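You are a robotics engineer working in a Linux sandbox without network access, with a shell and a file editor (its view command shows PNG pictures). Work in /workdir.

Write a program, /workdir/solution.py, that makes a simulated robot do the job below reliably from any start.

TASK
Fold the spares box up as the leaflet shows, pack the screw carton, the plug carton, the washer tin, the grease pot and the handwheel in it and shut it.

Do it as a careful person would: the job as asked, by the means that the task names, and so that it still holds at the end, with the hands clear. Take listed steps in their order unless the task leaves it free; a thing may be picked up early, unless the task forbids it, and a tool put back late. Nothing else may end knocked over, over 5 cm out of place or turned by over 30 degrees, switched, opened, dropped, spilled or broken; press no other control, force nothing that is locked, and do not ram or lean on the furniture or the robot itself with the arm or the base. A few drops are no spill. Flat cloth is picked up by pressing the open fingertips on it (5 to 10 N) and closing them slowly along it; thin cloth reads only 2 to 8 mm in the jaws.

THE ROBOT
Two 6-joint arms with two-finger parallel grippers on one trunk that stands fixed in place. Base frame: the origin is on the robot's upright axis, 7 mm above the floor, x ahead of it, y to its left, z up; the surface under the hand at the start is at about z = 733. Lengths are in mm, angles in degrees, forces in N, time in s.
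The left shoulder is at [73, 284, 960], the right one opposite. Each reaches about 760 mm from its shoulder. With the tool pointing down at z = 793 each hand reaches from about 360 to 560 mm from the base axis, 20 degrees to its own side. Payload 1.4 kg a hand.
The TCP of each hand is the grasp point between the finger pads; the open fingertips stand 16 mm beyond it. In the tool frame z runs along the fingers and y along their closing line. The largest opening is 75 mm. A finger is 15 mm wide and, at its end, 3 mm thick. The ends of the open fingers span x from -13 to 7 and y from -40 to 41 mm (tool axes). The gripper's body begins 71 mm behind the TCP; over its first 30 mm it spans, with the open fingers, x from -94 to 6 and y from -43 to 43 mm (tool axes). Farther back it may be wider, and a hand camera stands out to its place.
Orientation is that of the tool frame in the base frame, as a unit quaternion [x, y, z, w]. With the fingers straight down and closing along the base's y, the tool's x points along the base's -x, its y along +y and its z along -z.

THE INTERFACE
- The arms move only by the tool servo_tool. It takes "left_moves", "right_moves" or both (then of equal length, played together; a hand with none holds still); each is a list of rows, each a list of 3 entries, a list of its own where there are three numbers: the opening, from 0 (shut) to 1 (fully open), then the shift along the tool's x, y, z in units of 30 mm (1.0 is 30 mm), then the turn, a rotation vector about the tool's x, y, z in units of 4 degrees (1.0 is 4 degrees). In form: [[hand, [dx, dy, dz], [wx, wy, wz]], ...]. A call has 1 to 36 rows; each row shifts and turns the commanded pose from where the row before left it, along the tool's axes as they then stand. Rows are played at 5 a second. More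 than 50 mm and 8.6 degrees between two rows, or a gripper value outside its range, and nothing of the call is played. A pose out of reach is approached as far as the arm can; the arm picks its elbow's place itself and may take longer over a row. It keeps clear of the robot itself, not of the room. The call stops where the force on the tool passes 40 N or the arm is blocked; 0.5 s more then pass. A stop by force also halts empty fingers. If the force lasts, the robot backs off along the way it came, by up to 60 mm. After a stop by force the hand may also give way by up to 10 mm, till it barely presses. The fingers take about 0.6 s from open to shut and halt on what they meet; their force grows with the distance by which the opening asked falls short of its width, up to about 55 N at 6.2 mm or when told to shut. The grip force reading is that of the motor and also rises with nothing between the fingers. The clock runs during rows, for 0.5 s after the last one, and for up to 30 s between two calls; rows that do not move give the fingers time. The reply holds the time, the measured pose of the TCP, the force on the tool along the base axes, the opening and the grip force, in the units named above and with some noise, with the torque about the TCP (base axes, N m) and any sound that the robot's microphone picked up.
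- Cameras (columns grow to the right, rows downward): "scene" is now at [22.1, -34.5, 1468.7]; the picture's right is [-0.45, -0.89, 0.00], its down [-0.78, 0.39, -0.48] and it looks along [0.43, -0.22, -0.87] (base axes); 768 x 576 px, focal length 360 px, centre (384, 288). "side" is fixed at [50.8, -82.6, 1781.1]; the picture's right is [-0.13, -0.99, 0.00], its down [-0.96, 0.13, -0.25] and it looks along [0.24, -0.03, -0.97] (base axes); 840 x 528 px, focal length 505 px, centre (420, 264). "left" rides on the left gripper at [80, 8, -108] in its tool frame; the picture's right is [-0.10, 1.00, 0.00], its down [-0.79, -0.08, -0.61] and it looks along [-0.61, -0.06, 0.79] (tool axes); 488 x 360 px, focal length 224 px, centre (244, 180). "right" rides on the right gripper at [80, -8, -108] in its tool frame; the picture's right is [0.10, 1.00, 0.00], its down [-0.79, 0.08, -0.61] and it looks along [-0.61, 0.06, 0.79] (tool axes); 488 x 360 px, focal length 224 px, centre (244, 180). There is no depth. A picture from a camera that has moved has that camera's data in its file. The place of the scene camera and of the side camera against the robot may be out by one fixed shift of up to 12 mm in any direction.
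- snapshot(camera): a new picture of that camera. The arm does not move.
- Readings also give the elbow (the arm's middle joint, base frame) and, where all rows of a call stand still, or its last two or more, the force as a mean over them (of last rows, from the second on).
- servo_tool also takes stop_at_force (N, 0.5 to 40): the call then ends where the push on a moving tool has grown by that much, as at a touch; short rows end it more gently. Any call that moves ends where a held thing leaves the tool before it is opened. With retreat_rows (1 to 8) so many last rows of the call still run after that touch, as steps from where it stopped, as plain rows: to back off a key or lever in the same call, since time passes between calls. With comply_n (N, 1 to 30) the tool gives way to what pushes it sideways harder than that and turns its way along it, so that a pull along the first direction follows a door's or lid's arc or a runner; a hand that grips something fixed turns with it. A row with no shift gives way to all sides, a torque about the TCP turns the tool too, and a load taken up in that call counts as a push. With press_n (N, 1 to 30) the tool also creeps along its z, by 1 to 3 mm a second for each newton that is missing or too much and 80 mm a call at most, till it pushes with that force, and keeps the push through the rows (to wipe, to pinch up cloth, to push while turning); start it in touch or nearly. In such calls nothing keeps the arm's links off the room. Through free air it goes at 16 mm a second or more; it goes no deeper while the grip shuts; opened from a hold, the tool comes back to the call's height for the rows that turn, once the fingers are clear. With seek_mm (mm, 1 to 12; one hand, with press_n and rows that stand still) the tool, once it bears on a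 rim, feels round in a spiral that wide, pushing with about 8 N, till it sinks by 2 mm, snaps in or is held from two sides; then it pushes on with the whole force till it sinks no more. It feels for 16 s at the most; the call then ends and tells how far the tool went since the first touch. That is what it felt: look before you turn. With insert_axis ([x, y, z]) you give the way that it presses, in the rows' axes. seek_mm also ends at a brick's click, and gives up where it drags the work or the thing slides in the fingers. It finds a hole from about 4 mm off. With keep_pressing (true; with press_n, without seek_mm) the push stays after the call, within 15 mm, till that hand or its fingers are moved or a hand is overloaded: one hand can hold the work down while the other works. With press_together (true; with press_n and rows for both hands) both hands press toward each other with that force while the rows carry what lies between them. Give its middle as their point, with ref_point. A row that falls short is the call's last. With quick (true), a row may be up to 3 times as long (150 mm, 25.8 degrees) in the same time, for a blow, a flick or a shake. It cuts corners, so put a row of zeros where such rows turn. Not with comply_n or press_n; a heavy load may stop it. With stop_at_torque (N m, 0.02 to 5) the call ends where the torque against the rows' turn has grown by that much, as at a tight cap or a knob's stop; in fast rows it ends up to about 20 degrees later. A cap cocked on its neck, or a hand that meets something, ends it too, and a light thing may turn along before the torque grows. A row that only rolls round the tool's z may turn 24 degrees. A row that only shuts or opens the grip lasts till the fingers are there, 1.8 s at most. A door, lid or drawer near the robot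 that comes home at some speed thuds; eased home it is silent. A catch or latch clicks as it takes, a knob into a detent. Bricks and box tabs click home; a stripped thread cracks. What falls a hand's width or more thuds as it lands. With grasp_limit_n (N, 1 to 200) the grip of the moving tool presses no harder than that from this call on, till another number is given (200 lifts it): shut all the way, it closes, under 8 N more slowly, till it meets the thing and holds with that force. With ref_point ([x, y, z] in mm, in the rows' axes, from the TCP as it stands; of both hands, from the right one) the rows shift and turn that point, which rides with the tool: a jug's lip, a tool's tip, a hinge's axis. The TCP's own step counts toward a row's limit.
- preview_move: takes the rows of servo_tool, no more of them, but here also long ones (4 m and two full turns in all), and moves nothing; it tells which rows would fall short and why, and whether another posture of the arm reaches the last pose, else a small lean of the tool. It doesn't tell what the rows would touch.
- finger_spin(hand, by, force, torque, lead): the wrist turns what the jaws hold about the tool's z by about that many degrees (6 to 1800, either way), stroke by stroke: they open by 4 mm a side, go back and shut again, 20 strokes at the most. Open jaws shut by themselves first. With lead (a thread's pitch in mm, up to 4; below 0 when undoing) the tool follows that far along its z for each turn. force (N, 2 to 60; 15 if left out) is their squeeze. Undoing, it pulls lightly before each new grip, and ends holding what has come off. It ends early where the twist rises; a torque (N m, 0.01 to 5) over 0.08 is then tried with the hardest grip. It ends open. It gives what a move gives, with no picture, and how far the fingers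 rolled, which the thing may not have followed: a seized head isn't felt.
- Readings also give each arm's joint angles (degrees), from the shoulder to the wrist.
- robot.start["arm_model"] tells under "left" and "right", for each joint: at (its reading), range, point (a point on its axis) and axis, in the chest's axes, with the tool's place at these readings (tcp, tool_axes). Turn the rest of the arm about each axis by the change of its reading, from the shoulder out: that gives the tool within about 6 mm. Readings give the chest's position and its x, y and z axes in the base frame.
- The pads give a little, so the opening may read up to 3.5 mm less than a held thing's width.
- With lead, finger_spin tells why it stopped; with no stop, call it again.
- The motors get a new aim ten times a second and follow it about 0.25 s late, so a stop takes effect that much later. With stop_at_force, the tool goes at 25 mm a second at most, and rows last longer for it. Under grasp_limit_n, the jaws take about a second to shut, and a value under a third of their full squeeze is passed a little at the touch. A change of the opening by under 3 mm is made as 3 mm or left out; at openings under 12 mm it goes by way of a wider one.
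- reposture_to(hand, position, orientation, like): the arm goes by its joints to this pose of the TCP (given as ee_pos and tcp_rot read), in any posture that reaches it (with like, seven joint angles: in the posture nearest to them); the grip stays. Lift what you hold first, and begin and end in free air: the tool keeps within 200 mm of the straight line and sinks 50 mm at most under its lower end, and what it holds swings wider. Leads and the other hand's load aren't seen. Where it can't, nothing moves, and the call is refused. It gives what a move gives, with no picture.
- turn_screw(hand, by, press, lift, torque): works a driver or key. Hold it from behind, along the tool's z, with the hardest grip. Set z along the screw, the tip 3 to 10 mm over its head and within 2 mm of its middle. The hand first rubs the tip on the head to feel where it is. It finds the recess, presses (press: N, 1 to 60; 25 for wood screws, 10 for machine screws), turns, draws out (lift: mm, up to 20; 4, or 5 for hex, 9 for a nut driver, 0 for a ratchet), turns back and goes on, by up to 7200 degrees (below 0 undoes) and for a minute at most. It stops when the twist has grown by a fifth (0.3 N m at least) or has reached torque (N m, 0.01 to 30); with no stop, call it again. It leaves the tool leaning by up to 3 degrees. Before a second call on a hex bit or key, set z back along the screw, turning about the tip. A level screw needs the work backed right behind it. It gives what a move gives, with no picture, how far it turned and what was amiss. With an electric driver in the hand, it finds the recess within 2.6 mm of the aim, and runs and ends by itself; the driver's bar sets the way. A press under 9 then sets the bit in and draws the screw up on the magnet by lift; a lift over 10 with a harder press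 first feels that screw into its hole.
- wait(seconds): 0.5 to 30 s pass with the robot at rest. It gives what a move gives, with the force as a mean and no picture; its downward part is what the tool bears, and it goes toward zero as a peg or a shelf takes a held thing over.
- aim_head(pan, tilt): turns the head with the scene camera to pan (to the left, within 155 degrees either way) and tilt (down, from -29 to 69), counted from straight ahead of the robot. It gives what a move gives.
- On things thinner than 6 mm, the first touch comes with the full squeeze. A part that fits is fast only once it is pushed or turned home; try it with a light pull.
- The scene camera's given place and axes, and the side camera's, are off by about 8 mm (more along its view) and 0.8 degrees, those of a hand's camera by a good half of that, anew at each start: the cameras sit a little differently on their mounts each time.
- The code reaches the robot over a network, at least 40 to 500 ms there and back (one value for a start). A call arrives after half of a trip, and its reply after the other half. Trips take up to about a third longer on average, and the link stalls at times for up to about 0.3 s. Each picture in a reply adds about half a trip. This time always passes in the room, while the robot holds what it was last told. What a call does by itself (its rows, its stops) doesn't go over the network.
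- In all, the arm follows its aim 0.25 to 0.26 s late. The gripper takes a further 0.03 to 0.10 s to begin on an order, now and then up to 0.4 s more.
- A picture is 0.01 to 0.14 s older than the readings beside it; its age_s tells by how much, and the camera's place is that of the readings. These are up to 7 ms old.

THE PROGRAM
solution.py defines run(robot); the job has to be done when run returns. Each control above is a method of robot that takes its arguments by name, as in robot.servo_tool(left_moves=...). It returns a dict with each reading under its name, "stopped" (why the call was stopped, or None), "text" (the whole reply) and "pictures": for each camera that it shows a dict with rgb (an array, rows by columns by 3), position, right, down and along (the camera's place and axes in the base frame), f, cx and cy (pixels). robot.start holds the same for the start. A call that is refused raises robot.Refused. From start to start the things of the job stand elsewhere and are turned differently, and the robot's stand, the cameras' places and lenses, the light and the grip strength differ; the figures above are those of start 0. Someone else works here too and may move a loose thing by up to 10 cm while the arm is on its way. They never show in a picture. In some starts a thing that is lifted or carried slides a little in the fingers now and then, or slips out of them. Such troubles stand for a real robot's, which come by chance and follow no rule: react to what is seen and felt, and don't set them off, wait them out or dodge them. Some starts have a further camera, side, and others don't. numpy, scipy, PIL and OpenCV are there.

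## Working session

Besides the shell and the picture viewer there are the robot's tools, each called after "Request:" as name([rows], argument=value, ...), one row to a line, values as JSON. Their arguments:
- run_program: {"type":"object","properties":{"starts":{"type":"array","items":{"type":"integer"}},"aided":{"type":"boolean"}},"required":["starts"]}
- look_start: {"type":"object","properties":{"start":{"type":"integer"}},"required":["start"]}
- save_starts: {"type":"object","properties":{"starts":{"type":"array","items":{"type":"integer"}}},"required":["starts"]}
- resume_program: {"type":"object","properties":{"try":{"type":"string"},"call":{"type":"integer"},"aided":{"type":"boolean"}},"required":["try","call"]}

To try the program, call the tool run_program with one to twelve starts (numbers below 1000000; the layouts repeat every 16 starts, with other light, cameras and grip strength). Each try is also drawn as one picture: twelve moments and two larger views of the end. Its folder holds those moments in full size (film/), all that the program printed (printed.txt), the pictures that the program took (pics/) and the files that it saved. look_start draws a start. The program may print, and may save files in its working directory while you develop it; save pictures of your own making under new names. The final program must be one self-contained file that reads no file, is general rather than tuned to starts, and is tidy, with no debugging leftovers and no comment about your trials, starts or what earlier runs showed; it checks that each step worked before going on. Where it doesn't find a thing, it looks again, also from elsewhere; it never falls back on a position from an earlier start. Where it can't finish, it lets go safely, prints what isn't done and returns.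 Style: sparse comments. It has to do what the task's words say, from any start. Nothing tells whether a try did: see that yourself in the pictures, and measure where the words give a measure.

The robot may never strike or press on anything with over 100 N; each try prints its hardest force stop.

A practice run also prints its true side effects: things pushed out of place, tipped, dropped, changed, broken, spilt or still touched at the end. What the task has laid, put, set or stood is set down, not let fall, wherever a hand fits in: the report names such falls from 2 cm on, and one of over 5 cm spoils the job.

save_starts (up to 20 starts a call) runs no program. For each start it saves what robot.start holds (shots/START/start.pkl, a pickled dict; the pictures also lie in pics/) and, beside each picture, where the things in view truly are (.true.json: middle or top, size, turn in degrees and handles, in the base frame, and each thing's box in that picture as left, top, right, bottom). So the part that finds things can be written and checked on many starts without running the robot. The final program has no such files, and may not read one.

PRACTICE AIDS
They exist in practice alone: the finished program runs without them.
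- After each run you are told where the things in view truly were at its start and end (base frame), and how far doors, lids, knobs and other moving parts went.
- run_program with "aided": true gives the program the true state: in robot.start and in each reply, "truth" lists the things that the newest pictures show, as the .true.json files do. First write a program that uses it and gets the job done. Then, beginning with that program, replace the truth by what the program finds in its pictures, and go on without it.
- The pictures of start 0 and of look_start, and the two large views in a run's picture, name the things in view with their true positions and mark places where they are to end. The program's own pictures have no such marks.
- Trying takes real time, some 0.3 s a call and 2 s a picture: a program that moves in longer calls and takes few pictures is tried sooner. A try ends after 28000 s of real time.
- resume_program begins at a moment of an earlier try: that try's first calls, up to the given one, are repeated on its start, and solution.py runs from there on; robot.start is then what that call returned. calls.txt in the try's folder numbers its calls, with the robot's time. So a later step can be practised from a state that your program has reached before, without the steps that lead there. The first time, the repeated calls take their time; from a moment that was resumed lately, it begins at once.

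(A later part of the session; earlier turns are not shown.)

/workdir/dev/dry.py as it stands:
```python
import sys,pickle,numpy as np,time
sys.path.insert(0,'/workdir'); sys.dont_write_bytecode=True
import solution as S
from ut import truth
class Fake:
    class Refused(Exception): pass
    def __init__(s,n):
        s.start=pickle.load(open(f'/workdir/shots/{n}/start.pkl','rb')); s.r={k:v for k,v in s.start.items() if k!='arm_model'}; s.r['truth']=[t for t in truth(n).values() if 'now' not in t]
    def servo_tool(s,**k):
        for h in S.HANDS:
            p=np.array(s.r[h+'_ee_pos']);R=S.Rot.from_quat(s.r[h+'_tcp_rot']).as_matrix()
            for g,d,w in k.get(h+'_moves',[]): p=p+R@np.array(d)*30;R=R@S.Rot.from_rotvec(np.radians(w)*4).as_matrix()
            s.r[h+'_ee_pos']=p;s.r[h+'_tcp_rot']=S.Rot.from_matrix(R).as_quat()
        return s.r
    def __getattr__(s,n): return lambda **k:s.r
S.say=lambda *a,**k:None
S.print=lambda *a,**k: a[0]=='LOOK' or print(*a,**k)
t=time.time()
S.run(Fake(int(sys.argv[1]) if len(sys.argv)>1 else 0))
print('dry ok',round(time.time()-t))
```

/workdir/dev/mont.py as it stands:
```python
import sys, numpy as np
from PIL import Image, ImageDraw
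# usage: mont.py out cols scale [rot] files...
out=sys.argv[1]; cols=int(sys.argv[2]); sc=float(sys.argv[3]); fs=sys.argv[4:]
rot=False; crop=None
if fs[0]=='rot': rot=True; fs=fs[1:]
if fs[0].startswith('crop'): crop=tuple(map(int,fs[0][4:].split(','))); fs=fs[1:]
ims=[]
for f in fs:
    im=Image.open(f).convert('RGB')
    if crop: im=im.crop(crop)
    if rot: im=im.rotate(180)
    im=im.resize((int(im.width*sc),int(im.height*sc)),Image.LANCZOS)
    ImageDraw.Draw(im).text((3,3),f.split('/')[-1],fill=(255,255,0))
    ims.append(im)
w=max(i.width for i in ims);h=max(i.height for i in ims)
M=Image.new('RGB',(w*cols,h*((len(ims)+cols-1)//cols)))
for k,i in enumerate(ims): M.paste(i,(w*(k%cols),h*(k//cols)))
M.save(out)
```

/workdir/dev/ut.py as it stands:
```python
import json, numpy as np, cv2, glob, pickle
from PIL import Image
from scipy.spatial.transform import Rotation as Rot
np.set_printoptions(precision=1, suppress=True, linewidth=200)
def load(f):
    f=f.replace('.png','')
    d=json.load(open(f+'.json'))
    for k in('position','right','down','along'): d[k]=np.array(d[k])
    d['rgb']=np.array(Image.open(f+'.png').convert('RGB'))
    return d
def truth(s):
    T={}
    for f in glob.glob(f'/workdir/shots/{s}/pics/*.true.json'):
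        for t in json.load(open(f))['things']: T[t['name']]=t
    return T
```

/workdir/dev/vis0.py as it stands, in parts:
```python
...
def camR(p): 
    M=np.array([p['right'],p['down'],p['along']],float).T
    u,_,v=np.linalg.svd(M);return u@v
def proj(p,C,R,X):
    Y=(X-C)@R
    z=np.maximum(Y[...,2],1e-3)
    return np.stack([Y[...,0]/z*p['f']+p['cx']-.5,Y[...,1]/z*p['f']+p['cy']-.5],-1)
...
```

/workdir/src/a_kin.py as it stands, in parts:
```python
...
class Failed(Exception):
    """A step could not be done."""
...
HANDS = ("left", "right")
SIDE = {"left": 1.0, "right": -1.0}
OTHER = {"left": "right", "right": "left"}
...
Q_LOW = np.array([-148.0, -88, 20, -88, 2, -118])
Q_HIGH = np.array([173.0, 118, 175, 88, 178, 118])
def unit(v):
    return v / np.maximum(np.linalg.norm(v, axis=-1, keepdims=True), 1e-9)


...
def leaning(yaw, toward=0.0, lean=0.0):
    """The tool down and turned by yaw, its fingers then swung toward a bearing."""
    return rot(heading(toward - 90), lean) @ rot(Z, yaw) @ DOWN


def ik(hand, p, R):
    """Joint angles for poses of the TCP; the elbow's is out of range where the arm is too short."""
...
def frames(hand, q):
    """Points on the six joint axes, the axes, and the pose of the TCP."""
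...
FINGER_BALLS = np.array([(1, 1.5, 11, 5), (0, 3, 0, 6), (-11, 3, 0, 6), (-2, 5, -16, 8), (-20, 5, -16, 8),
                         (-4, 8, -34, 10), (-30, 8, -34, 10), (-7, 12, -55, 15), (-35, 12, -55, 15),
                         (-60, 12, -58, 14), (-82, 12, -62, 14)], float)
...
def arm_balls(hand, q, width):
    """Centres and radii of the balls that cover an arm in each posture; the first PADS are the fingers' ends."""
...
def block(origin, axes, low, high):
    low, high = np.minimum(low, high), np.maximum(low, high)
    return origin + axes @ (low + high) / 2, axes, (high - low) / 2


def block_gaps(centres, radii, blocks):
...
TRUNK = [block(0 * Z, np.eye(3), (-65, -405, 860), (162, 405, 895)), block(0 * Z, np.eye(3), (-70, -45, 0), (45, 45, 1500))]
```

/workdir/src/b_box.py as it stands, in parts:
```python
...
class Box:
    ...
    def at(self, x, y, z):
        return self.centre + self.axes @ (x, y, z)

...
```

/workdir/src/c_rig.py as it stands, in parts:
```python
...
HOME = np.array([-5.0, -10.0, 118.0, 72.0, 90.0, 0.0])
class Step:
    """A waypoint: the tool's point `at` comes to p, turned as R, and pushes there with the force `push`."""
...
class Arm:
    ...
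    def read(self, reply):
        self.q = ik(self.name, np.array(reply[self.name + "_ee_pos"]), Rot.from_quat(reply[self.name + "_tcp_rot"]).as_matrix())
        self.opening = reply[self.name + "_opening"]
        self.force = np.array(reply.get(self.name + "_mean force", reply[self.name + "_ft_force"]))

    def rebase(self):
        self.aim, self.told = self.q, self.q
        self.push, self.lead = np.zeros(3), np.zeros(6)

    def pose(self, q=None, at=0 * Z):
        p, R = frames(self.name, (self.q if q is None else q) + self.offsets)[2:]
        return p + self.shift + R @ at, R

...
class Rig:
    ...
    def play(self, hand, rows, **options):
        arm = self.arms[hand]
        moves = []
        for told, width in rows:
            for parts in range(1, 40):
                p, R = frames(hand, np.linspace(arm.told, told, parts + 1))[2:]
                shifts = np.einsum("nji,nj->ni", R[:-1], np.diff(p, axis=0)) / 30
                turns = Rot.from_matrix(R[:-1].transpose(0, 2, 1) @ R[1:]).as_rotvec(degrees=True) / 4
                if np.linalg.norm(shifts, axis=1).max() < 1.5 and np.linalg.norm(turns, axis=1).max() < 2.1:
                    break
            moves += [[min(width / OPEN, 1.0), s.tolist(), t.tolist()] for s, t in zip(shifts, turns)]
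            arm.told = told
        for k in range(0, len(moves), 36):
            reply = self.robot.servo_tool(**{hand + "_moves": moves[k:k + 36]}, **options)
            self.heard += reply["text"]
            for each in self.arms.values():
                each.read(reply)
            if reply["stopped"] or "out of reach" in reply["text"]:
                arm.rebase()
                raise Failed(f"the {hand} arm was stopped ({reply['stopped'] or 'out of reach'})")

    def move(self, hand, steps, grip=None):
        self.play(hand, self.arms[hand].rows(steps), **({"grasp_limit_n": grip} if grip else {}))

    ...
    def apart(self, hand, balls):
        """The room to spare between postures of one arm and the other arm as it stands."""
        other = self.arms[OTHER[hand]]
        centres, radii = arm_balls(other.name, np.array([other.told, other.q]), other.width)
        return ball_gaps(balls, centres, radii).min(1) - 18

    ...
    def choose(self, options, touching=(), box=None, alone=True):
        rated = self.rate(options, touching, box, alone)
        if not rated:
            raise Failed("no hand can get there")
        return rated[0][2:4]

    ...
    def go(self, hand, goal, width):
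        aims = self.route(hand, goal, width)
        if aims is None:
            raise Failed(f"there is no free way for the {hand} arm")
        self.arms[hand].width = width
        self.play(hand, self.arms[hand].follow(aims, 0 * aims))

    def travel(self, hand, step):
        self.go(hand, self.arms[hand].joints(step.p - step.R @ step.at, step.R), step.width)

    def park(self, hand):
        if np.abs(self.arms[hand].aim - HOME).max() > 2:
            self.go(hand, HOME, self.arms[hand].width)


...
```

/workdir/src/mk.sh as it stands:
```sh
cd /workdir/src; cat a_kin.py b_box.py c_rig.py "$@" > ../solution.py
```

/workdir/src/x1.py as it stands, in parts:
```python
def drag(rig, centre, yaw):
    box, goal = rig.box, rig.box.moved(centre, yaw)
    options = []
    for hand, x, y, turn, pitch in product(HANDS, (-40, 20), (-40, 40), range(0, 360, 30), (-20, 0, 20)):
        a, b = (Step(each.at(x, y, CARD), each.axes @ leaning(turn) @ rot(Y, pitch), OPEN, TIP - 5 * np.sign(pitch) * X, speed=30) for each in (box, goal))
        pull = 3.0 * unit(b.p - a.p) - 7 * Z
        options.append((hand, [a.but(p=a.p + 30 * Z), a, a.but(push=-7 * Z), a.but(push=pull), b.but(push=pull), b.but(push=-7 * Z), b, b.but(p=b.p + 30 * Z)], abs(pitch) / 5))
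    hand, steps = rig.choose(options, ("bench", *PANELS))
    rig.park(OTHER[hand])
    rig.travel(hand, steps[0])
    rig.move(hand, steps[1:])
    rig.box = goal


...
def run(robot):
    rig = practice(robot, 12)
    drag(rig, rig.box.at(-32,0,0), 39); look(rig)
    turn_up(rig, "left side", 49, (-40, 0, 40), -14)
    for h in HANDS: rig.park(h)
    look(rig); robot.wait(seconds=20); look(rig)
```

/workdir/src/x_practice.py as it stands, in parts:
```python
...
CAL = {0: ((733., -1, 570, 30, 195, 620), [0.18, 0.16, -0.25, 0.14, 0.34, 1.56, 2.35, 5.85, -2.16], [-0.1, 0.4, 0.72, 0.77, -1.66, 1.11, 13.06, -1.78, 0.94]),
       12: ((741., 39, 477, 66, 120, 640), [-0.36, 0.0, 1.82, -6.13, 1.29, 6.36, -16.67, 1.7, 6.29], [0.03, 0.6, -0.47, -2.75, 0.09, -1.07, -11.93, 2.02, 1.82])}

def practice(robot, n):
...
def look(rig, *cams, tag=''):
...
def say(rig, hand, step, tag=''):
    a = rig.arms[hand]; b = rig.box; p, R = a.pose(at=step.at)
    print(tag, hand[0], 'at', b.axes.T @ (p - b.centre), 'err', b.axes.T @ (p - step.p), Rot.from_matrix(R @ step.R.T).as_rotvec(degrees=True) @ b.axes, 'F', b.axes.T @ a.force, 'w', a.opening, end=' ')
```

Request:
run_program(starts=[12], aided=true)

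```text
start 12: the program ran to its end; ended at 89 s after 52 calls; force stops 0; side effects: none; picture: runs/018_start12/film.png
truly, at the start (base frame, mm): spares box middle [340.0, 34.0, 742.0], turned 44.0 degrees; screw carton middle [490.0, -228.0, 752.0], turned -105.0 degrees; spares box inside top [339.0, 35.0, 744.0], turned 44.0 degrees; plug carton middle [673.0, -34.0, 752.0], turned -43.0 degrees; washer tin middle [559.0, -162.0, 751.0], turned 178.0 degrees; grease pot middle [594.0, -225.0, 753.0], turned -139.0 degrees; handwheel middle [603.0, 69.0, 753.0], turned 52.0 degrees; spares box back wall middle [259.0, 117.0, 742.0], turned to -0.0 degrees (shut 90.0, open 0.0); spares box left front ear middle [332.0, -138.0, 742.0], turned to -0.0 degrees (shut 90.0, open 0.0); spares box right side middle [430.0, 122.0, 742.0], turned to 0.0 degrees (shut 90.0, open 0.0); spares box right back ear middle [349.0, 205.0, 742.0], turned to 0.0 degrees (shut 90.0, open 0.0); leaflet middle [459.0, 287.0, 888.0], turned -51.0 degrees; spares box left side middle [250.0, -54.0, 742.0], turned to 0.0 degrees (shut 90.0, open 0.0); spares box left back ear middle [169.0, 29.0, 742.0], turned to 0.0 degrees (shut 90.0, open 0.0); spares box front wall middle [421.0, -49.0, 742.0], turned to -0.0 degrees (shut 90.0, open 0.0); spares box lid middle [181.0, 196.0, 742.0], turned to 0.0 degrees (shut 90.0, open 0.0)
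truly, at the end (base frame, mm): spares box middle [324.0, 17.0, 742.0], turned 43.0 degrees; screw carton middle [490.0, -228.0, 752.0], turned -105.0 degrees; spares box inside top [323.0, 19.0, 744.0], turned 43.0 degrees; plug carton middle [673.0, -34.0, 752.0], turned -43.0 degrees; washer tin middle [559.0, -162.0, 751.0], turned 178.0 degrees; grease pot middle [594.0, -225.0, 753.0], turned -139.0 degrees; handwheel middle [603.0, 69.0, 753.0], turned 52.0 degrees; spares box right lid wing middle [252.0, 265.0, 742.0], turned to 0.0 degrees (shut 90.0, open 0.0); leaflet middle [459.0, 287.0, 888.0], turned -51.0 degrees; spares box lid middle [169.0, 184.0, 742.0], turned to 0.0 degrees (shut 90.0, open 0.0); spares box lid flap middle [96.0, 261.0, 742.0], turned to 0.0 degrees (shut 90.0, open 0.0); spares box right back ear middle [337.0, 188.0, 742.0], turned to 0.0 degrees (shut 90.0, open 0.0); spares box left front ear middle [312.0, -154.0, 742.0], turned to 0.0 degrees (shut 90.0, open 0.0); spares box back wall middle [245.0, 102.0, 742.0], turned to -0.0 degrees (shut 90.0, open 0.0); spares box left side middle [232.0, -69.0, 742.0], turned to 0.1 degrees (shut 90.0, open 0.0); spares box right side middle [416.0, 104.0, 742.0], turned to 0.0 degrees (shut 90.0, open 0.0)
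truly, parts that move: spares box back wall turns from 90 (shut) to 0 (open) degrees: -0 at the start, -0 to -0 on the way, -0 at the end; spares box left front ear turns from 90 (shut) to 0 (open) degrees: -0 at the start, -0 to -0 on the way, 0 at the end; spares box right side turns from 90 (shut) to 0 (open) degrees: 0 at the start, 0 to 0 on the way, 0 at the end; spares box right back ear turns from 90 (shut) to 0 (open) degrees: 0 at the start, 0 to 0 on the way, 0 at the end; spares box left side turns from 90 (shut) to 0 (open) degrees: 0 at the start, 0 to 0.1 on the way, 0.1 at the end; spares box left back ear turns from 90 (shut) to 0 (open) degrees: 0 at the start, 0 to 0 on the way, 0 at the end; spares box front wall turns from 90 (shut) to 0 (open) degrees: -0 at the start, -0 to -0 on the way, 0 at the end; spares box lid turns from 90 (shut) to 0 (open) degrees: 0 at the start, 0 to 0 on the way, 0 at the end
LOOK  ([340.0, 34.0, 742.0], 44.0, 0) 
LOOK  ([325.0, 21.0, 742.0], 44.0, 0) 
left side left (40, 1, 0)
press 75.0 0.4N [0.0] | shut 61.9 11.5N [0.0] | -8 60.5 11.6N [0.0] | -2 59.6 6.8N [0.0] | 4 42.8 0.0N [0.0] | 10 21.3 0.1N [0.0] | 16 0.0 0.1N [0.0] | 22 0.0 0.1N [0.0] | 28 0.0 0.1N [0.0] | 34 0.0 0.1N [0.0] | open 24.9 0.1N [0.0] | over10 0.0 3.2N [0.0] | open 24.9 0.0N [0.0] | over25 0.0 7.5N [0.0] | open 24.9 0.0N [0.1] | over35 0.0 4.8N [0.1] | open 24.9 0.1N [0.1] | over42 0.0 7.2N [0.1] | off 30.0 0.1N [0.1] | LOOK  ([324.0, 17.0, 742.0], 43.0, 0) 
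LOOK  ([324.0, 17.0, 742.0], 43.0, 0)
```

```bash
cd /workdir; P=runs/018_start12/pics; python3 dev/mont.py v/a.png 3 1.3 crop50,40,450,320 $(ls $P/*left.png | sed -n '2,3p;5p')
```

```text
(no output)
```

View /workdir/v/a.png

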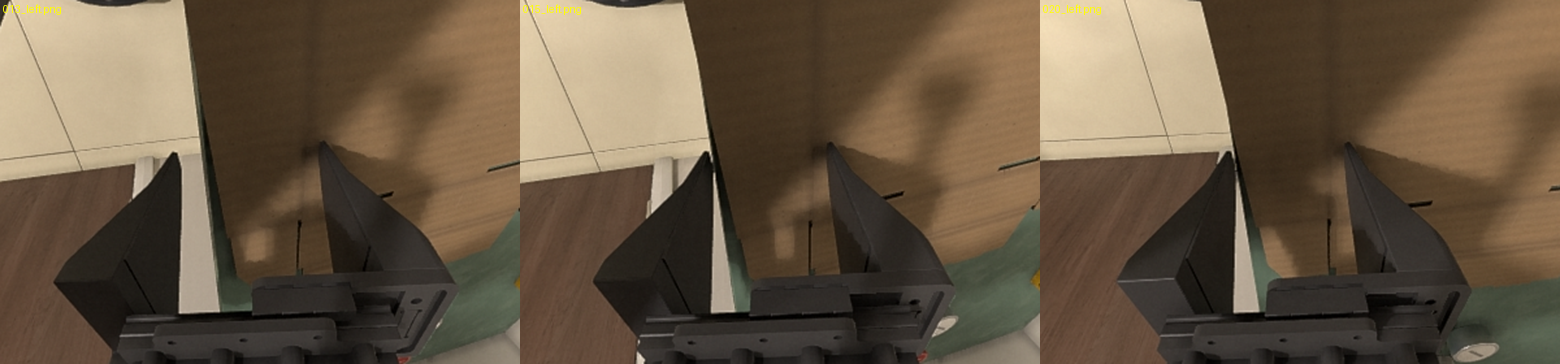

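```bash
cd /workdir/src && python3 - <<'E'
s=open('x1.py').read()
s=s.replace("drag(rig, rig.box.at(-32,0,0), 39); look(rig)","goal=rig.box.at(-46,0,0)\n    for _ in range(2): drag(rig, goal, 39); look(rig)")
s=s.replace("3.0 * unit(b.p - a.p) - 7 * Z","4.5 * unit(b.p - a.p) - 9 * Z").replace("-7 * Z","-9 * Z")
s=s.replace("    rig.move(hand, steps[1:])\n","    for part in (steps[1:3],steps[3:6],steps[6:]): rig.move(hand, part); say(rig,hand,part[-1]); print()\n")
open('x1.py','w').write(s)
E
sed -i 's/66, 120, 640/66, 113, 640/' x_practice.py; sh mk.sh x_practice.py x1.py; cd ../dev; python3 dry.py 12 2>&1 | cut -c1-100 | tail -2
```

```text
                           ~^^^
IndexError: tuple index out of range
```

Request:
run_program(starts=[12], aided=true)

```text
start 12: the program crashed; ended at 37 s after 18 calls; force stops 0; side effects: none; picture: runs/019_start12/film.png
truly, at the start (base frame, mm): spares box middle [340.0, 34.0, 742.0], turned 44.0 degrees; screw carton middle [490.0, -228.0, 752.0], turned -105.0 degrees; spares box inside top [339.0, 35.0, 744.0], turned 44.0 degrees; plug carton middle [673.0, -34.0, 752.0], turned -43.0 degrees; washer tin middle [559.0, -162.0, 751.0], turned 178.0 degrees; grease pot middle [594.0, -225.0, 753.0], turned -139.0 degrees; handwheel middle [603.0, 69.0, 753.0], turned 52.0 degrees; spares box back wall middle [259.0, 117.0, 742.0], turned to -0.0 degrees (shut 90.0, open 0.0); spares box left front ear middle [332.0, -138.0, 742.0], turned to -0.0 degrees (shut 90.0, open 0.0); spares box right side middle [430.0, 122.0, 742.0], turned to 0.0 degrees (shut 90.0, open 0.0); spares box right back ear middle [349.0, 205.0, 742.0], turned to 0.0 degrees (shut 90.0, open 0.0); leaflet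 middle [459.0, 287.0, 888.0], turned -51.0 degrees; spares box left side middle [250.0, -54.0, 742.0], turned to 0.0 degrees (shut 90.0, open 0.0); spares box left back ear middle [169.0, 29.0, 742.0], turned to 0.0 degrees (shut 90.0, open 0.0); spares box front wall middle [421.0, -49.0, 742.0], turned to -0.0 degrees (shut 90.0, open 0.0); spares box lid middle [181.0, 196.0, 742.0], turned to 0.0 degrees (shut 90.0, open 0.0)
truly, at the end (base frame, mm): spares box middle [309.0, 5.0, 742.0], turned 41.0 degrees; screw carton middle [490.0, -228.0, 752.0], turned -105.0 degrees; spares box inside top [308.0, 6.0, 744.0], turned 41.0 degrees; plug carton middle [673.0, -34.0, 752.0], turned -43.0 degrees; washer tin middle [559.0, -162.0, 751.0], turned 178.0 degrees; grease pot middle [594.0, -225.0, 753.0], turned -139.0 degrees; handwheel middle [603.0, 69.0, 753.0], turned 52.0 degrees; spares box left side middle [213.0, -78.0, 742.0], turned to 0.0 degrees (shut 90.0, open 0.0); spares box left front ear middle [290.0, -167.0, 742.0], turned to 0.0 degrees (shut 90.0, open 0.0); spares box left back ear middle [138.0, 10.0, 742.0], turned to 0.0 degrees (shut 90.0, open 0.0); spares box front wall middle [385.0, -83.0, 742.0], turned to 0.0 degrees (shut 90.0, open 0.0); spares box wall top middle [403.0, -104.0, 742.0], turned to -0.0 degrees (shut 90.0, open 0.0); spares box inner wall middle [421.0, -125.0, 742.0], turned to -0.0 degrees (shut 90.0, open 0.0); spares box back wall middle [233.0, 92.0, 742.0], turned to 0.0 degrees (shut 90.0, open 0.0); spares box right side middle [404.0, 87.0, 742.0], turned to 0.0 degrees (shut 90.0, open 0.0); spares box right front ear middle [481.0, -2.0, 742.0], turned to 0.0 degrees (shut 90.0, open 0.0)
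truly, parts that move: spares box back wall turns from 90 (shut) to 0 (open) degrees: -0 at the start, -0 to -0 on the way, 0 at the end; spares box left front ear turns from 90 (shut) to 0 (open) degrees: -0 at the start, -0 to -0 on the way, 0 at the end; spares box right side turns from 90 (shut) to 0 (open) degrees: 0 at the start, 0 to 0 on the way, 0 at the end; spares box right back ear turns from 90 (shut) to 0 (open) degrees: 0 at the start, 0 to 0 on the way, 0 at the end; spares box left side turns from 90 (shut) to 0 (open) degrees: 0 at the start, 0 to 0 on the way, 0 at the end; spares box left back ear turns from 90 (shut) to 0 (open) degrees: 0 at the start, 0 to 0 on the way, 0 at the end; spares box front wall turns from 90 (shut) to 0 (open) degrees: -0 at the start, -0 to -0 on the way, 0 at the end; spares box lid turns from 90 (shut) to 0 (open) degrees: 0 at the start, 0 to 0 on the way, -0 at the end
LOOK  ([340.0, 34.0, 742.0], 44.0, 0) 
 l at [17.6 42.6  2.1] err [-2.4  2.6 -0.9] [ 0.2  0.3 -0.4] F [ 1.6  0.5 10.7] w 75.0 
 l at [-23.   41.8   2.7] err [-0.4  3.7 -0.3] [0.4 0.9 0.4] F [ 1.5 -0.2 10.5] w 75.0 
 l at [-24.8  39.2  33.1] err [-2.2  1.1  0.1] [0.3 0.3 0.3] F [ 1.1  0.7 -0.9] w 75.0 
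LOOK  ([317.0, 11.0, 742.0], 43.0, 0) 
 r at [ 16.8 -41.7  -0.2] err [-3.2 -1.7 -3.2] [-0.6  0.8 -0.2] F [-2.  -0.7 10.5] w 75.0 
 r at [  0.2 -44.2   0. ] err [-3.5 -3.2 -3. ] [-0.7  0.8  0.1] F [-0.   1.1  3.8] w 75.0 
 r at [  3.  -43.4  30.8] err [-0.7 -2.4 -2.2] [-0.4  0.2 -0.3] F [ 0.2  0.4 -1.5] w 75.0 
LOOK  ([309.0, 5.0, 742.0], 41.0, 0) 
left side left (40, 1, 0)
Traceback (most recent call last):
  File "solution.py", line 544, in run
    turn_up(rig, "left side", 49, (-40, 0, 40), -14)
    ~~~~~~~^^^^^^^^^^^^^^^^^^^^^^^^^^^^^^^^^^^^^^^^^
  File "solution.py", line 524, in turn_up
    rig.travel(hand, steps[0])
    ~~~~~~~~~~^^^^^^^^^^^^^^^^
  File "solution.py", line 445, in travel
    self.go(hand, self.arms[hand].joints(step.p - step.R @ step.at, step.R), step.width)
    ~~~~~~~^^^^^^^^^^^^^^^^^^^^^^^^^^^^^^^^^^^^^^^^^^^^^^^^^^^^^^^^^^^^^^^^^^^^^^^^^^^^^
  File "solution.py", line 442, in go
    self.play(hand, self.arms[hand].follow(aims, 0 * aims))
    ~~~~~~~~~^^^^^^^^^^^^^^^^^^^^^^^^^^^^^^^^^^^^^^^^^^^^^^
  File "solution.py", line 321, in play
    raise Failed(f"the {hand} arm was stopped ({reply['stopped'] or 'out of reach'})")
<run_path>.Failed: the left arm was stopped (out of reach)
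```

```bash
cd /workdir/dev; cat t10.py; python3 - <<'E'
import pickle
d=pickle.load(open('../runs/009_start0/prev.pkl','rb')); print(len(d)); print(str(d[0][-1])[:700])
E
python3 mont.py ../v/a.png 2 0.8 $(ls ../runs/019_start12/film/* | tail -2); ls ../runs/019_start12/film/
```

```text
from lib0 import *; import pickle,re,collections
L=pickle.load(open('../runs/009_start0/prev.pkl','rb'))
print(len(L),collections.Counter(re.sub(r'[-\d., ]+',' ',l['t'])[:90] for l in L).most_common(6))
S=[]
for l in L:
    m=re.search(r'\(row (\d+): the arm would meet the (other|robot)',l['t'])
    if not m or int(m[1])<2: continue
    p=l['p']+l['d']*4*(int(m[1])-1.5); l['q']=ik(l['h'],p,l['R']); l['kind']=m[2]; S.append(l)
if __name__=='__main__':
  A=collections.defaultdict(list)
  nm=lambda i:'finger' if i<14 else 'fbase' if i<22 else 'body' if i<31 else 'motor' if i<33 else 'stalk' if i<35 else 'cam' if i<36 else 'j5' if i<38 else 'j4' if i<40 else 'fore' if i<47 else 'upper'
  for l in S:
    b=arm_balls(l['h'],l['q'],l['mw'])
    if l['kind']=='robot':
        gs=[plate_gap(x[None]) for x in b];A['plate',nm(np.argmin(gs))].append(min(gs))
    else:
        o=arm_balls('left' if l['h']=='right' else 'right',l['oq'],l['ow'])
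        D=np.linalg.norm(b[:,None,:3]-o[None,:,:3],axis=2)-b[:,None,3]-o[None,:,3];i,j=np.unravel_index(D.argmin(),D.shape)
        A[tuple(sorted((nm(i),nm(j))))].append(D.min())
  for k,v in sorted(A.items()): print(k,len(v),np.percentile(v,[0,25,50,75,100]))
450
00_0s.png
01_0s.png
02_5s.png
03_5s.png
04_11s.png
05_14s.png
06_21s.png
07_28s.png
08_29s.png
09_29s.png
10_37s.png
11_37s.pngTraceback (most recent call last):
  File "<stdin>", line 2, in <module>
KeyError: -1
```

View /workdir/v/a.png

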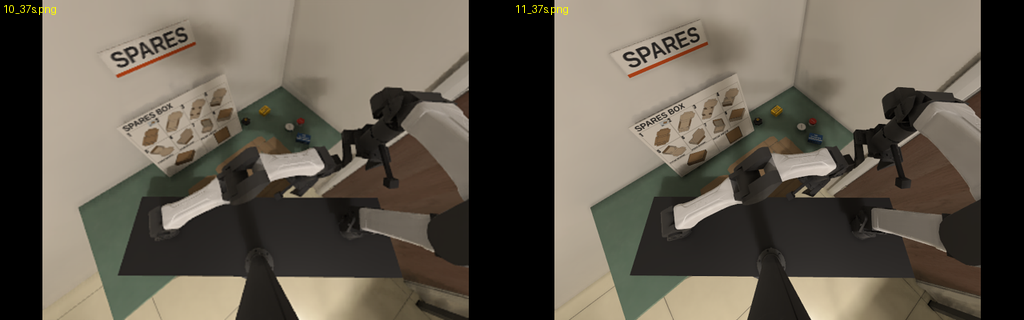

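```bash
cd /workdir/src && python3 - <<'E'
s=open('c_rig.py').read()
s=s.replace('''            if reply["stopped"] or "out of reach" in reply["text"]:
                arm.rebase()
                raise Failed(f"the {hand} arm was stopped ({reply['stopped'] or 'out of reach'})")''','''            trouble = reply["stopped"] or [reply[key] for key in reply if "out of reach" in key]
            if trouble:
                arm.rebase()
                raise Failed(f"the {hand} arm was stopped: {trouble}")''')
open('c_rig.py','w').write(s)
E
cat > x3.py <<'E'
import pickle
def run(robot):
    rig = practice(robot, 0); rng=np.random.default_rng(1); L=[]
    def sample(hand,kind):
        arm=rig.arms[hand]; o=rig.arms[OTHER[hand]]
        while 1:
            R=leaning(rng.uniform(0,360),rng.uniform(0,360),rng.uniform(0,55))
            if kind=='plate': p=np.array([400,rng.uniform(-280,280),rng.uniform(735,850)]); d=-X
            else:
                d=unit(rng.normal(0,1,3)*(1,1,.3)+SIDE[hand]*-Y); p=o.pose()[0]+rng.normal(0,25,3)-330*d
            ps=p+np.outer(np.arange(0,340,2),d); q=ik(hand,ps,np.array([R]*len(ps)))
            c,r=arm_balls(hand,q,arm.width); gp=block_gaps(c,r,TRUNK).min(1); ga=rig.apart(hand,c)+18
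            g,og=(gp,ga) if kind=='plate' else (ga,gp)
            k=np.argmax(g<46)
            if k==0 or k+35>len(g): continue
            s=slice(k,k+35)
            if (q[s]<Q_LOW+3).any() or (q[s]>Q_HIGH-3).any() or og[s].min()<45 or g[s].min()>0: continue
            break
        p0,R0=frames(hand,arm.told)[2:]
        w=arm.width/75
        rows=[[w,(R0.T@(ps[k]-p0)/30).tolist(),(Rot.from_matrix(R0.T@R).as_rotvec(degrees=True)/4).tolist()]]+[[w,(R.T@d*2/30).tolist(),[0,0,0]]]*35
        r=robot.preview_move(**{hand+'_moves':rows})
        L.append(dict(h=hand,kind=kind,p=ps[k],d=d,R=R,w=arm.width,oq=o.q,otold=o.told,ow=o.width,t=r['text']))
    for w in (75,10):
        for h in HANDS: rig.go(h,HOME+(w/30),w)
        for i in range(200): sample(HANDS[i%2],'plate')
    for j in range(12):
        h=HANDS[j%2]
        opts=[(h,[Step(np.array([rng.uniform(300,420),rng.uniform(-60,60),790]),leaning(rng.uniform(0,360),rng.uniform(0,360),rng.uniform(0,35)),rng.choice([10,75]))],0) for _ in range(6)]
        try: rig.travel(h,rig.choose(opts,alone=False)[1][0])
        except Failed as e: print(e); continue
        for i in range(40): sample(OTHER[h],'arm')
        rig.park(h)
    pickle.dump(L,open('guard.pkl','wb')); print(L[0]['t'][:400])
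E
sh mk.sh x_practice.py x3.py; cd ../dev; timeout 300 python3 dry.py 0 2>&1 | cut -c1-100 | tail -2
```

```text
r
dry ok 35
```

Request:
run_program(starts=[0], aided=true)

```text
start 0: the program ran to its end; ended at 312 s after 910 calls; force stops 0; side effects: none; picture: runs/020_start0/film.png
truly, at the start (base frame, mm): spares box middle [368.0, -37.0, 734.0], turned -4.0 degrees; screw carton middle [322.0, -375.0, 744.0], turned 122.0 degrees; spares box inside top [368.0, -36.0, 736.0], turned -4.0 degrees; plug carton middle [238.0, -275.0, 744.0], turned -54.0 degrees; washer tin middle [456.0, -385.0, 743.0], turned 40.0 degrees; grease pot middle [239.0, -363.0, 745.0], turned 86.0 degrees; handwheel middle [570.0, -415.0, 745.0], turned -75.0 degrees; spares box left side middle [242.0, -28.0, 734.0], turned to 0.0 degrees (shut 90.0, open 0.0); spares box left back ear middle [251.0, 88.0, 734.0], turned to 0.0 degrees (shut 90.0, open 0.0); spares box left front ear middle [233.0, -145.0, 734.0], turned to -0.0 degrees (shut 90.0, open 0.0); spares box back wall middle [377.0, 79.0, 734.0], turned to -0.0 degrees (shut 90.0, open 0.0); spares box front wall middle [359.0, -153.0, 734.0], turned to -0.0 degrees (shut 90.0, open 0.0); spares box inner wall middle [355.0, -208.0, 734.0], turned to 0.0 degrees (shut 90.0, open 0.0); spares box wall top middle [357.0, -181.0, 734.0], turned to -0.0 degrees (shut 90.0, open 0.0); spares box left lid wing middle [269.0, 201.0, 734.0], turned to 0.0 degrees (shut 90.0, open 0.0); spares box right side middle [494.0, -47.0, 734.0], turned to 0.0 degrees (shut 90.0, open 0.0)
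truly, at the end (base frame, mm): spares box middle [368.0, -37.0, 734.0], turned -4.0 degrees; screw carton middle [322.0, -375.0, 744.0], turned 122.0 degrees; spares box inside top [368.0, -36.0, 736.0], turned -4.0 degrees; plug carton middle [238.0, -275.0, 744.0], turned -54.0 degrees; washer tin middle [456.0, -385.0, 743.0], turned 40.0 degrees; grease pot middle [239.0, -363.0, 745.0], turned 86.0 degrees; handwheel middle [570.0, -415.0, 745.0], turned -75.0 degrees; spares box left lid wing middle [269.0, 201.0, 734.0], turned to 0.0 degrees (shut 90.0, open 0.0); spares box inner wall middle [355.0, -208.0, 734.0], turned to 0.0 degrees (shut 90.0, open 0.0); spares box lid flap middle [393.0, 295.0, 734.0], turned to 0.0 degrees (shut 90.0, open 0.0); spares box left front ear middle [233.0, -145.0, 734.0], turned to -0.0 degrees (shut 90.0, open 0.0); spares box wall top middle [357.0, -181.0, 734.0], turned to -0.0 degrees (shut 90.0, open 0.0); spares box lid middle [385.0, 189.0, 734.0], turned to 0.0 degrees (shut 90.0, open 0.0); spares box front wall middle [359.0, -153.0, 734.0], turned to -0.0 degrees (shut 90.0, open 0.0); spares box left back ear middle [251.0, 88.0, 734.0], turned to 0.0 degrees (shut 90.0, open 0.0); spares box back wall middle [377.0, 79.0, 734.0], turned to -0.0 degrees (shut 90.0, open 0.0)
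truly, parts that move: spares box left side turns from 90 (shut) to 0 (open) degrees: 0 at the start, 0 to 0 on the way, 0 at the end; spares box left back ear turns from 90 (shut) to 0 (open) degrees: 0 at the start, 0 to 0 on the way, 0 at the end; spares box left front ear turns from 90 (shut) to 0 (open) degrees: -0 at the start, -0 to -0 on the way, -0 at the end; spares box back wall turns from 90 (shut) to 0 (open) degrees: -0 at the start, -0 to -0 on the way, -0 at the end; spares box front wall turns from 90 (shut) to 0 (open) degrees: -0 at the start, -0 to -0 on the way, -0 at the end; spares box inner wall turns from 90 (shut) to 0 (open) degrees: 0 at the start, 0 to 0 on the way, 0 at the end; spares box wall top turns from 90 (shut) to 0 (open) degrees: -0 at the start, -0 to -0 on the way, -0 at the end; spares box left lid wing turns from 90 (shut) to 0 (open) degrees: 0 at the start, 0 to 0 on the way, 0 at the end
LOOK  ([368.0, -37.0, 734.0], -4.0, 0) 
left hand would fall short: row 23, 24, 25, 26, 27, 28, 29, 30, 31, 32, 33, 34, 35, 36 (row 23: the arm would meet the robot's body; short by 5.0 mm and 0.0 degrees; no clear posture reaches the last pose from here)
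```

```bash
cd /workdir/dev; cat > g1.py <<'E'
exec(open('../src/a_kin.py').read())
import pickle,re,collections
np.set_printoptions(precision=1,suppress=True,linewidth=200)
L=pickle.load(open('../runs/020_start0/guard.pkl','rb'))
S=[]
for l in L:
    m=re.search(r'\(row (\d+): the arm would meet the (other|robot)[^;]*; short by ([\d.]+) mm and ([\d.]+)',l['t'])
    if not m or int(m[1])<2 or float(m[3])>8: continue
    l['pp']=l['p']+l['d']*(2*(int(m[1])-1)-float(m[3])); l['q']=ik(l['h'],l['pp'],l['R']); l['short']=float(m[3])
    if (m[2]=='robot')==(l['kind']=='plate'): S.append(l)
nm=lambda i:'finger' if i<14 else 'fbase' if i<22 else 'body' if i<31 else 'motor' if i<33 else 'stalk' if i<35 else 'cam' if i<36 else 'j5' if i<38 else 'j4' if i<40 else 'fore' if i<47 else 'upper'
if __name__=='__main__':
  print(len(L),len(S),collections.Counter(l['short'] for l in S))
  A=collections.defaultdict(list)
  for l in S:
    c,r=arm_balls(l['h'],l['q'][None],l['w'])
    if l['kind']=='plate':
        gs=block_gaps(c,r,TRUNK)[0];i=gs.argmin();A['plate',nm(i),l['w'],'low' if c[0,i,2]<850 else 'high' if c[0,i,2]>905 else 'mid'].append(gs[i])
    else:
        o=arm_balls(OTHER[l['h']],l['oq'][None],l['ow'])[0]
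        D=np.linalg.norm(c[0][:,None]-o[0][None],axis=2)-r[:,None]-r;i,j=np.unravel_index(D.argmin(),D.shape)
        A[tuple(sorted((nm(i),nm(j))))].append(D.min())
  for k,v in sorted(A.items()):
    if len(v)>2: print(k,len(v),np.percentile(v,[0,25,50,75,100]).round())
E
python3 g1.py
```

```text
880 491 Counter({4.0: 225, 5.0: 137, 3.0: 123, 6.0: 6})
('body', 'body') 6 [-13. -11.  -3.   2.   7.]
('body', 'fbase') 18 [-16.  -6.  -3.   6.  11.]
('body', 'finger') 4 [-0.  1.  6. 11. 14.]
('body', 'j5') 22 [-14.  -2.   4.   7.  14.]
('cam', 'j5') 26 [-9. -3.  2.  4. 10.]
('fbase', 'fbase') 14 [-12.  -8.  -5.   4.  16.]
('fbase', 'finger') 7 [-12.  -2.  -2.   7.  13.]
('fbase', 'j5') 24 [-7.  3.  9. 13. 17.]
('fbase', 'motor') 5 [-5.  5.  7. 10. 10.]
('j4', 'j5') 39 [ 4.  7. 10. 13. 20.]
('j5', 'j5') 51 [-6.  6. 10. 13. 17.]
('j5', 'motor') 9 [-6.  4.  6. 10. 17.]
('plate', 'body', 10, 'low') 17 [-5.  1.  7. 18. 37.]
('plate', 'body', 10, 'mid') 35 [-21. -10.  -6.  -3.  19.]
('plate', 'body', 75, 'low') 15 [14. 17. 23. 28. 37.]
('plate', 'body', 75, 'mid') 9 [-4.  3. 13. 15. 18.]
('plate', 'cam', 10, 'low') 8 [-1.  2.  3.  6. 27.]
('plate', 'cam', 10, 'mid') 22 [-21. -14. -12.  -6.  -1.]
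('plate', 'cam', 75, 'low') 5 [-2.  4.  4.  5. 24.]
('plate', 'cam', 75, 'mid') 22 [-22. -13.  -9.  -4.  -0.]
('plate', 'fbase', 10, 'mid') 6 [-13. -11.  -7.  -3.  21.]
('plate', 'fbase', 75, 'low') 14 [ 7. 10. 12. 17. 24.]
('plate', 'fbase', 75, 'mid') 43 [-16.  -5.   1.   6.  28.]
('plate', 'finger', 10, 'low') 4 [12. 17. 19. 22. 27.]
('plate', 'finger', 10, 'mid') 4 [-4.  4.  7.  8. 10.]
('plate', 'finger', 75, 'low') 4 [16. 19. 21. 22. 23.]
('plate', 'finger', 75, 'mid') 11 [ 3.  5.  6.  8. 19.]
('plate', 'j5', 10, 'mid') 3 [-4. -4. -3.  1.  6.]
('plate', 'j5', 75, 'mid') 4 [-20. -14.  -8.  -2.   2.]
('plate', 'motor', 10, 'mid') 9 [-9. -5.  3.  6. 22.]
('plate', 'motor', 75, 'mid') 10 [ 0.  5. 13. 17. 38.]
```

```bash
cd /workdir/dev; cat > g2.py <<'E'
from g1 import *
# frames: tool (x,y,z), finger, wrist link
F0=FINGER_BALLS[7:].copy()
B0=np.array([(-8,32,-84,18),(-44,32,-84,18),(-80,32,-84,18),(-8,0,-84,18),(-80,0,-84,18),(-44,0,-115,34),(-44,0,-150,34),(10,8,-116,12),(45,8,-116,12),(88,8,-118,21)],float)
W0=np.array([(0,0,25,36),(0,0,62,36),(-74,12,0,36),(-40,0,55,25)],float)
def prep(h,q,w):
    P,A,p,R=frames(h,q); up=SIDE[h]*A[4]; f=unit(P[4]-P[3]); c,r=arm_balls(h,q[None],w)
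    return p,R,P[4],np.c_[f,np.cross(up,f),up],w,SIDE[h],np.c_[c[0],r][np.r_[0:14,40:51]]
def stack(L): return [np.array(x) for x in zip(*L)]
Pl=stack([prep(l['h'],l['q'],l['w']) for l in S if l['kind']=='plate'])
A1=stack([prep(l['h'],l['q'],l['w']) for l in S if l['kind']=='arm']);A2=stack([prep(OTHER[l['h']],l['oq'],l['ow']) for l in S if l['kind']=='arm'])
def balls(D,F,B,W):
    p,R,pw,Rw,w,s,rest=D;n=len(p)
    f=np.tile(F,(n,1,1));f[:,:,1]+=w[:,None]/2
    b=np.tile(B,(n,1,1));b[:,3:,1]*=s[:,None]
    t=np.concatenate([f,f*(1,-1,1,1),b,b[:,:3]*(1,-1,1,1)],1)
    t[...,:3]=p[:,None]+t[...,:3]@R.transpose(0,2,1)
    u=np.tile(np.vstack([W,W[2:3]*(1,-1,1,1)]),(n,1,1));u[...,:3]=pw[:,None]+u[...,:3]@Rw.transpose(0,2,1)
    return np.concatenate([t,u,rest],1)
x0=np.r_[162,850,880,5,F0.ravel(),B0.ravel(),W0.ravel()]
def un(x): return x[4:20].reshape(-1,4),x[20:60].reshape(-1,4),x[60:].reshape(-1,4)
def res(x):
    a=balls(Pl,*un(x)); g=block_gaps(a[...,:3],a[...,3],[block(0*Z,np.eye(3),(-65,-405,x[1]),(x[0],405,x[2]))]).min(1)-x[3]
    a,b=balls(A1,*un(x)),balls(A2,*un(x))
    h=(np.linalg.norm(a[:,:,None,:3]-b[:,None,:,:3],axis=3)-a[:,:,None,3]-b[:,None,:,3]).min((1,2))-x[3]
    return g,h
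o=least_squares(lambda x:np.r_[np.concatenate(res(x)),(x-x0)*np.r_[[.05]*4,[.6]*(len(x)-4)]],x0,loss='soft_l1',f_scale=4)
print(o.x[:4]);[print(v) for v in un(o.x)]
for r in res(o.x): print(np.percentile(r,[0,5,25,50,75,95,100]))
E
python3 g2.py
```

```text
[164.1 791.5 856.5   0.6]
[[  1.6  14.3 -52.8  11.4]
 [-33.8  14.5 -64.7  12.8]
 [-61.3   8.6 -48.5  15.1]
 [-86.7  15.1 -61.3  11.1]]
[[ -12.1   29.7  -87.1   10.2]
 [ -44.    29.   -83.7   15. ]
 [ -79.3   30.8  -78.3   13.2]
 [  -8.     0.   -84.    18. ]
 [ -79.    -3.6  -85.4   20.5]
 [ -44.7    2.7 -114.5   30.9]
 [ -40.7    2.1 -162.5   33.7]
 [  10.     8.  -116.    12. ]
 [  46.2    8.  -118.    16.6]
 [  84.6    8.7 -122.3   16.6]]
[[ -3.8   1.3  20.1  35.5]
 [  0.4  -0.5  70.   36.5]
 [-66.3   3.1   4.5  45.8]
 [-37.4  -3.   61.8  24.1]]
[-4.7 -3.1 -1.   0.   1.   2.7 27.8]
[-14.6  -7.2  -3.2   0.3   2.7   5.9  17.7]
```

```bash
cd /workdir/dev; cat >> g2.py <<'E'
a=balls(Pl,*un(o.x))
for zl in (700,770,790,800,810,820,830):
    x=o.x.copy();x[1]=zl;g=res(x)[0];print(zl,np.percentile(g,[0,5,50,95,99,100]))
g=block_gaps(a[...,:3],a[...,3],[block(0*Z,np.eye(3),(-65,-405,700),(164,405,856))]);i=g.argmin(1);c=a[np.arange(len(a)),i]
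k=np.argsort(c[:,2]);print(np.c_[c[k],g.min(1)[k]][:12]); print(np.c_[c,g.min(1),i][g.min(1)>6])
print(collections.Counter((l['kind'],re.sub(r'[-\d., ]+',' ',l['t'])[10:100]) for l in L if 'q' not in l).most_common(6))
E
python3 g2.py | tail -32; python3 mont.py ../v/a.png 2 1.3 ../runs/014_start0/pics/007_right.png ../runs/011_start12/pics/015_right.png; python3 -c "
from PIL import Image
Image.open('../v/a.png').point(lambda v:255*(v/255)**.45).save('../v/a.png')"
```

```text
 [ -40.7    2.1 -162.5   33.7]
 [  10.     8.  -116.    12. ]
 [  46.2    8.  -118.    16.6]
 [  84.6    8.7 -122.3   16.6]]
[[ -3.8   1.3  20.1  35.5]
 [  0.4  -0.5  70.   36.5]
 [-66.3   3.1   4.5  45.8]
 [-37.4  -3.   61.8  24.1]]
[-4.7 -3.1 -1.   0.   1.   2.7 27.8]
[-14.6  -7.2  -3.2   0.3   2.7   5.9  17.7]
700 [-9.7 -3.9 -0.   2.6  3.8 27.8]
770 [-7.6 -3.7 -0.   2.6  3.8 27.8]
790 [-4.7 -3.1  0.   2.7  3.8 27.8]
800 [-4.7 -2.8  0.2  3.2  5.1 27.8]
810 [-4.7 -2.8  0.3  4.4 11.4 27.8]
820 [-4.7 -2.8  0.5  8.6 14.9 27.8]
830 [-4.7 -2.8  0.7 13.4 22.2 27.9]
[[ 164.4 -208.6  734.7    5.    -4.6]
 [ 160.3   95.9  752.1    5.    -8.7]
 [ 166.2 -211.2  764.7   11.1   -9. ]
 [ 163.  -109.1  765.     5.    -6. ]
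 [ 173.2   12.2  765.9   11.1   -1.9]
 [ 161.7 -190.3  768.2    5.    -7.3]
 [ 168.5  161.3  771.2    5.    -0.5]
 [ 173.3 -110.6  775.    11.1   -1.8]
 [ 163.7 -244.1  776.7    5.    -5.3]
 [ 170.3 -129.4  781.3   13.2   -6.9]
 [ 174.4 -152.1  782.3   11.1   -0.7]
 [ 167.5  224.8  782.5    5.    -1.5]]
[[ 197.5 -264.6  827.9    5.    28.5   26. ]
 [ 167.9 -147.9  872.7   11.1    6.1    7. ]]
[(('arm', 'is in reach'), 238), (('plate', 'is in reach'), 131), (('arm', ' would fall short: row (row : the arm would meet the other arm; short by mm and degrees; a'), 6), (('plate', "would fall short: row (row : the arm would meet the robot's body; short by mm and degrees;"), 5), (('plate', " would fall short: row (row : the arm would meet the robot's body; short by mm and degrees"), 3), (('plate', 'would fall short: row (row : joint at its end ( is at the shoulder); short by mm and degre'), 3)]
```

View /workdir/v/a.png

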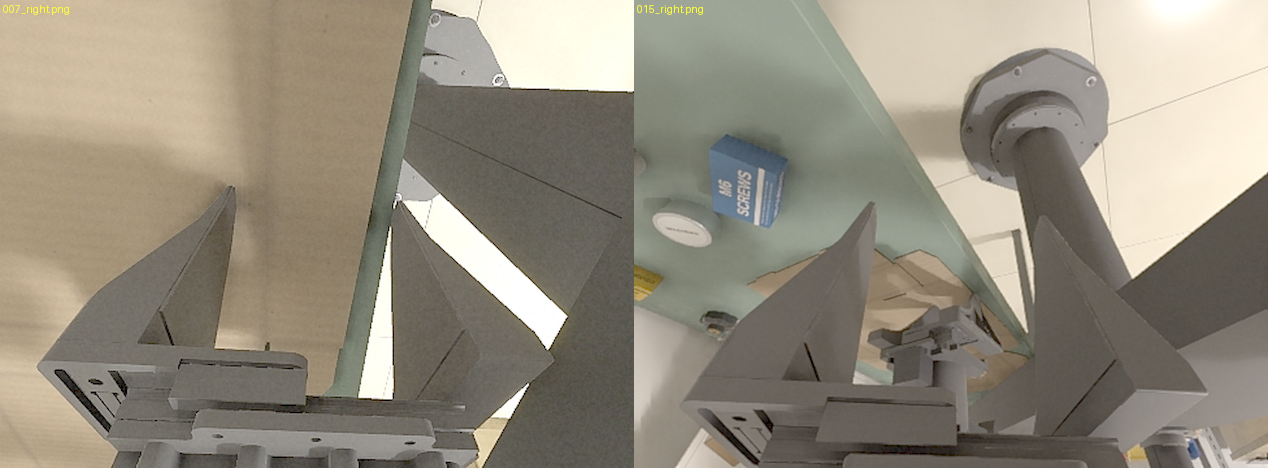

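```bash
cd /workdir/dev; python3 - <<'E'
from ut import *; from vis0 import camR
def at(f,uv,xs=(150,155,160,165)):
    p=load(f);C=p['position'];d=camR(p)@np.array([(uv[0]-p['cx'])/p['f'],(uv[1]-p['cy'])/p['f'],1]);print(f[-22:],C,uv,[(x,round((C+d*(x-C[0])/d[0])[2])) for x in xs])
for uv in [(380,214),(488,123),(397,281),(488,245)]: at('../runs/011_start12/pics/015_right',uv)
for uv in [(436,245),(488,165)]: at('../runs/014_start0/pics/007_right',uv)
for s in (1,3,4,6,7,8,9,10,11,12,13,14,15):
    p=load(f'../shots/{s}/pics/000_scene');g=p['rgb'].astype(float).mean(2)
    from vis0 import proj; from scipy.ndimage import map_coordinates as mc
    xs=np.arange(120,210,.5);P=np.array([[(x,y,850) for x in xs] for y in range(-170,-140,3)]);u=proj(p,p['position'],camR(p),P)
    v=mc(g,[u[...,1],u[...,0]],order=1).mean(0);print(xs[np.diff(v).argmax()],end=' ')
E
```

```text
start12/pics/015_right [ 365.3 -419.   945.2] (380, 214) [(150, 806), (155, 809), (160, 813), (165, 816)]
start12/pics/015_right [ 365.3 -419.   945.2] (488, 123) [(150, 803), (155, 806), (160, 809), (165, 812)]
start12/pics/015_right [ 365.3 -419.   945.2] (397, 281) [(150, 876), (155, 877), (160, 879), (165, 880)]
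start12/pics/015_right [ 365.3 -419.   945.2] (488, 245) [(150, 878), (155, 880), (160, 881), (165, 883)]
_start0/pics/007_right [240.5 -85.7 870.3] (436, 245) [(150, 792), (155, 796), (160, 800), (165, 805)]
_start0/pics/007_right [240.5 -85.7 870.3] (488, 165) [(150, 791), (155, 796), (160, 800), (165, 805)]
140.5 169.5 166.0 167.5 176.5 164.0 151.0 152.0 159.5 178.5 154.5 155.0 163.0 
```

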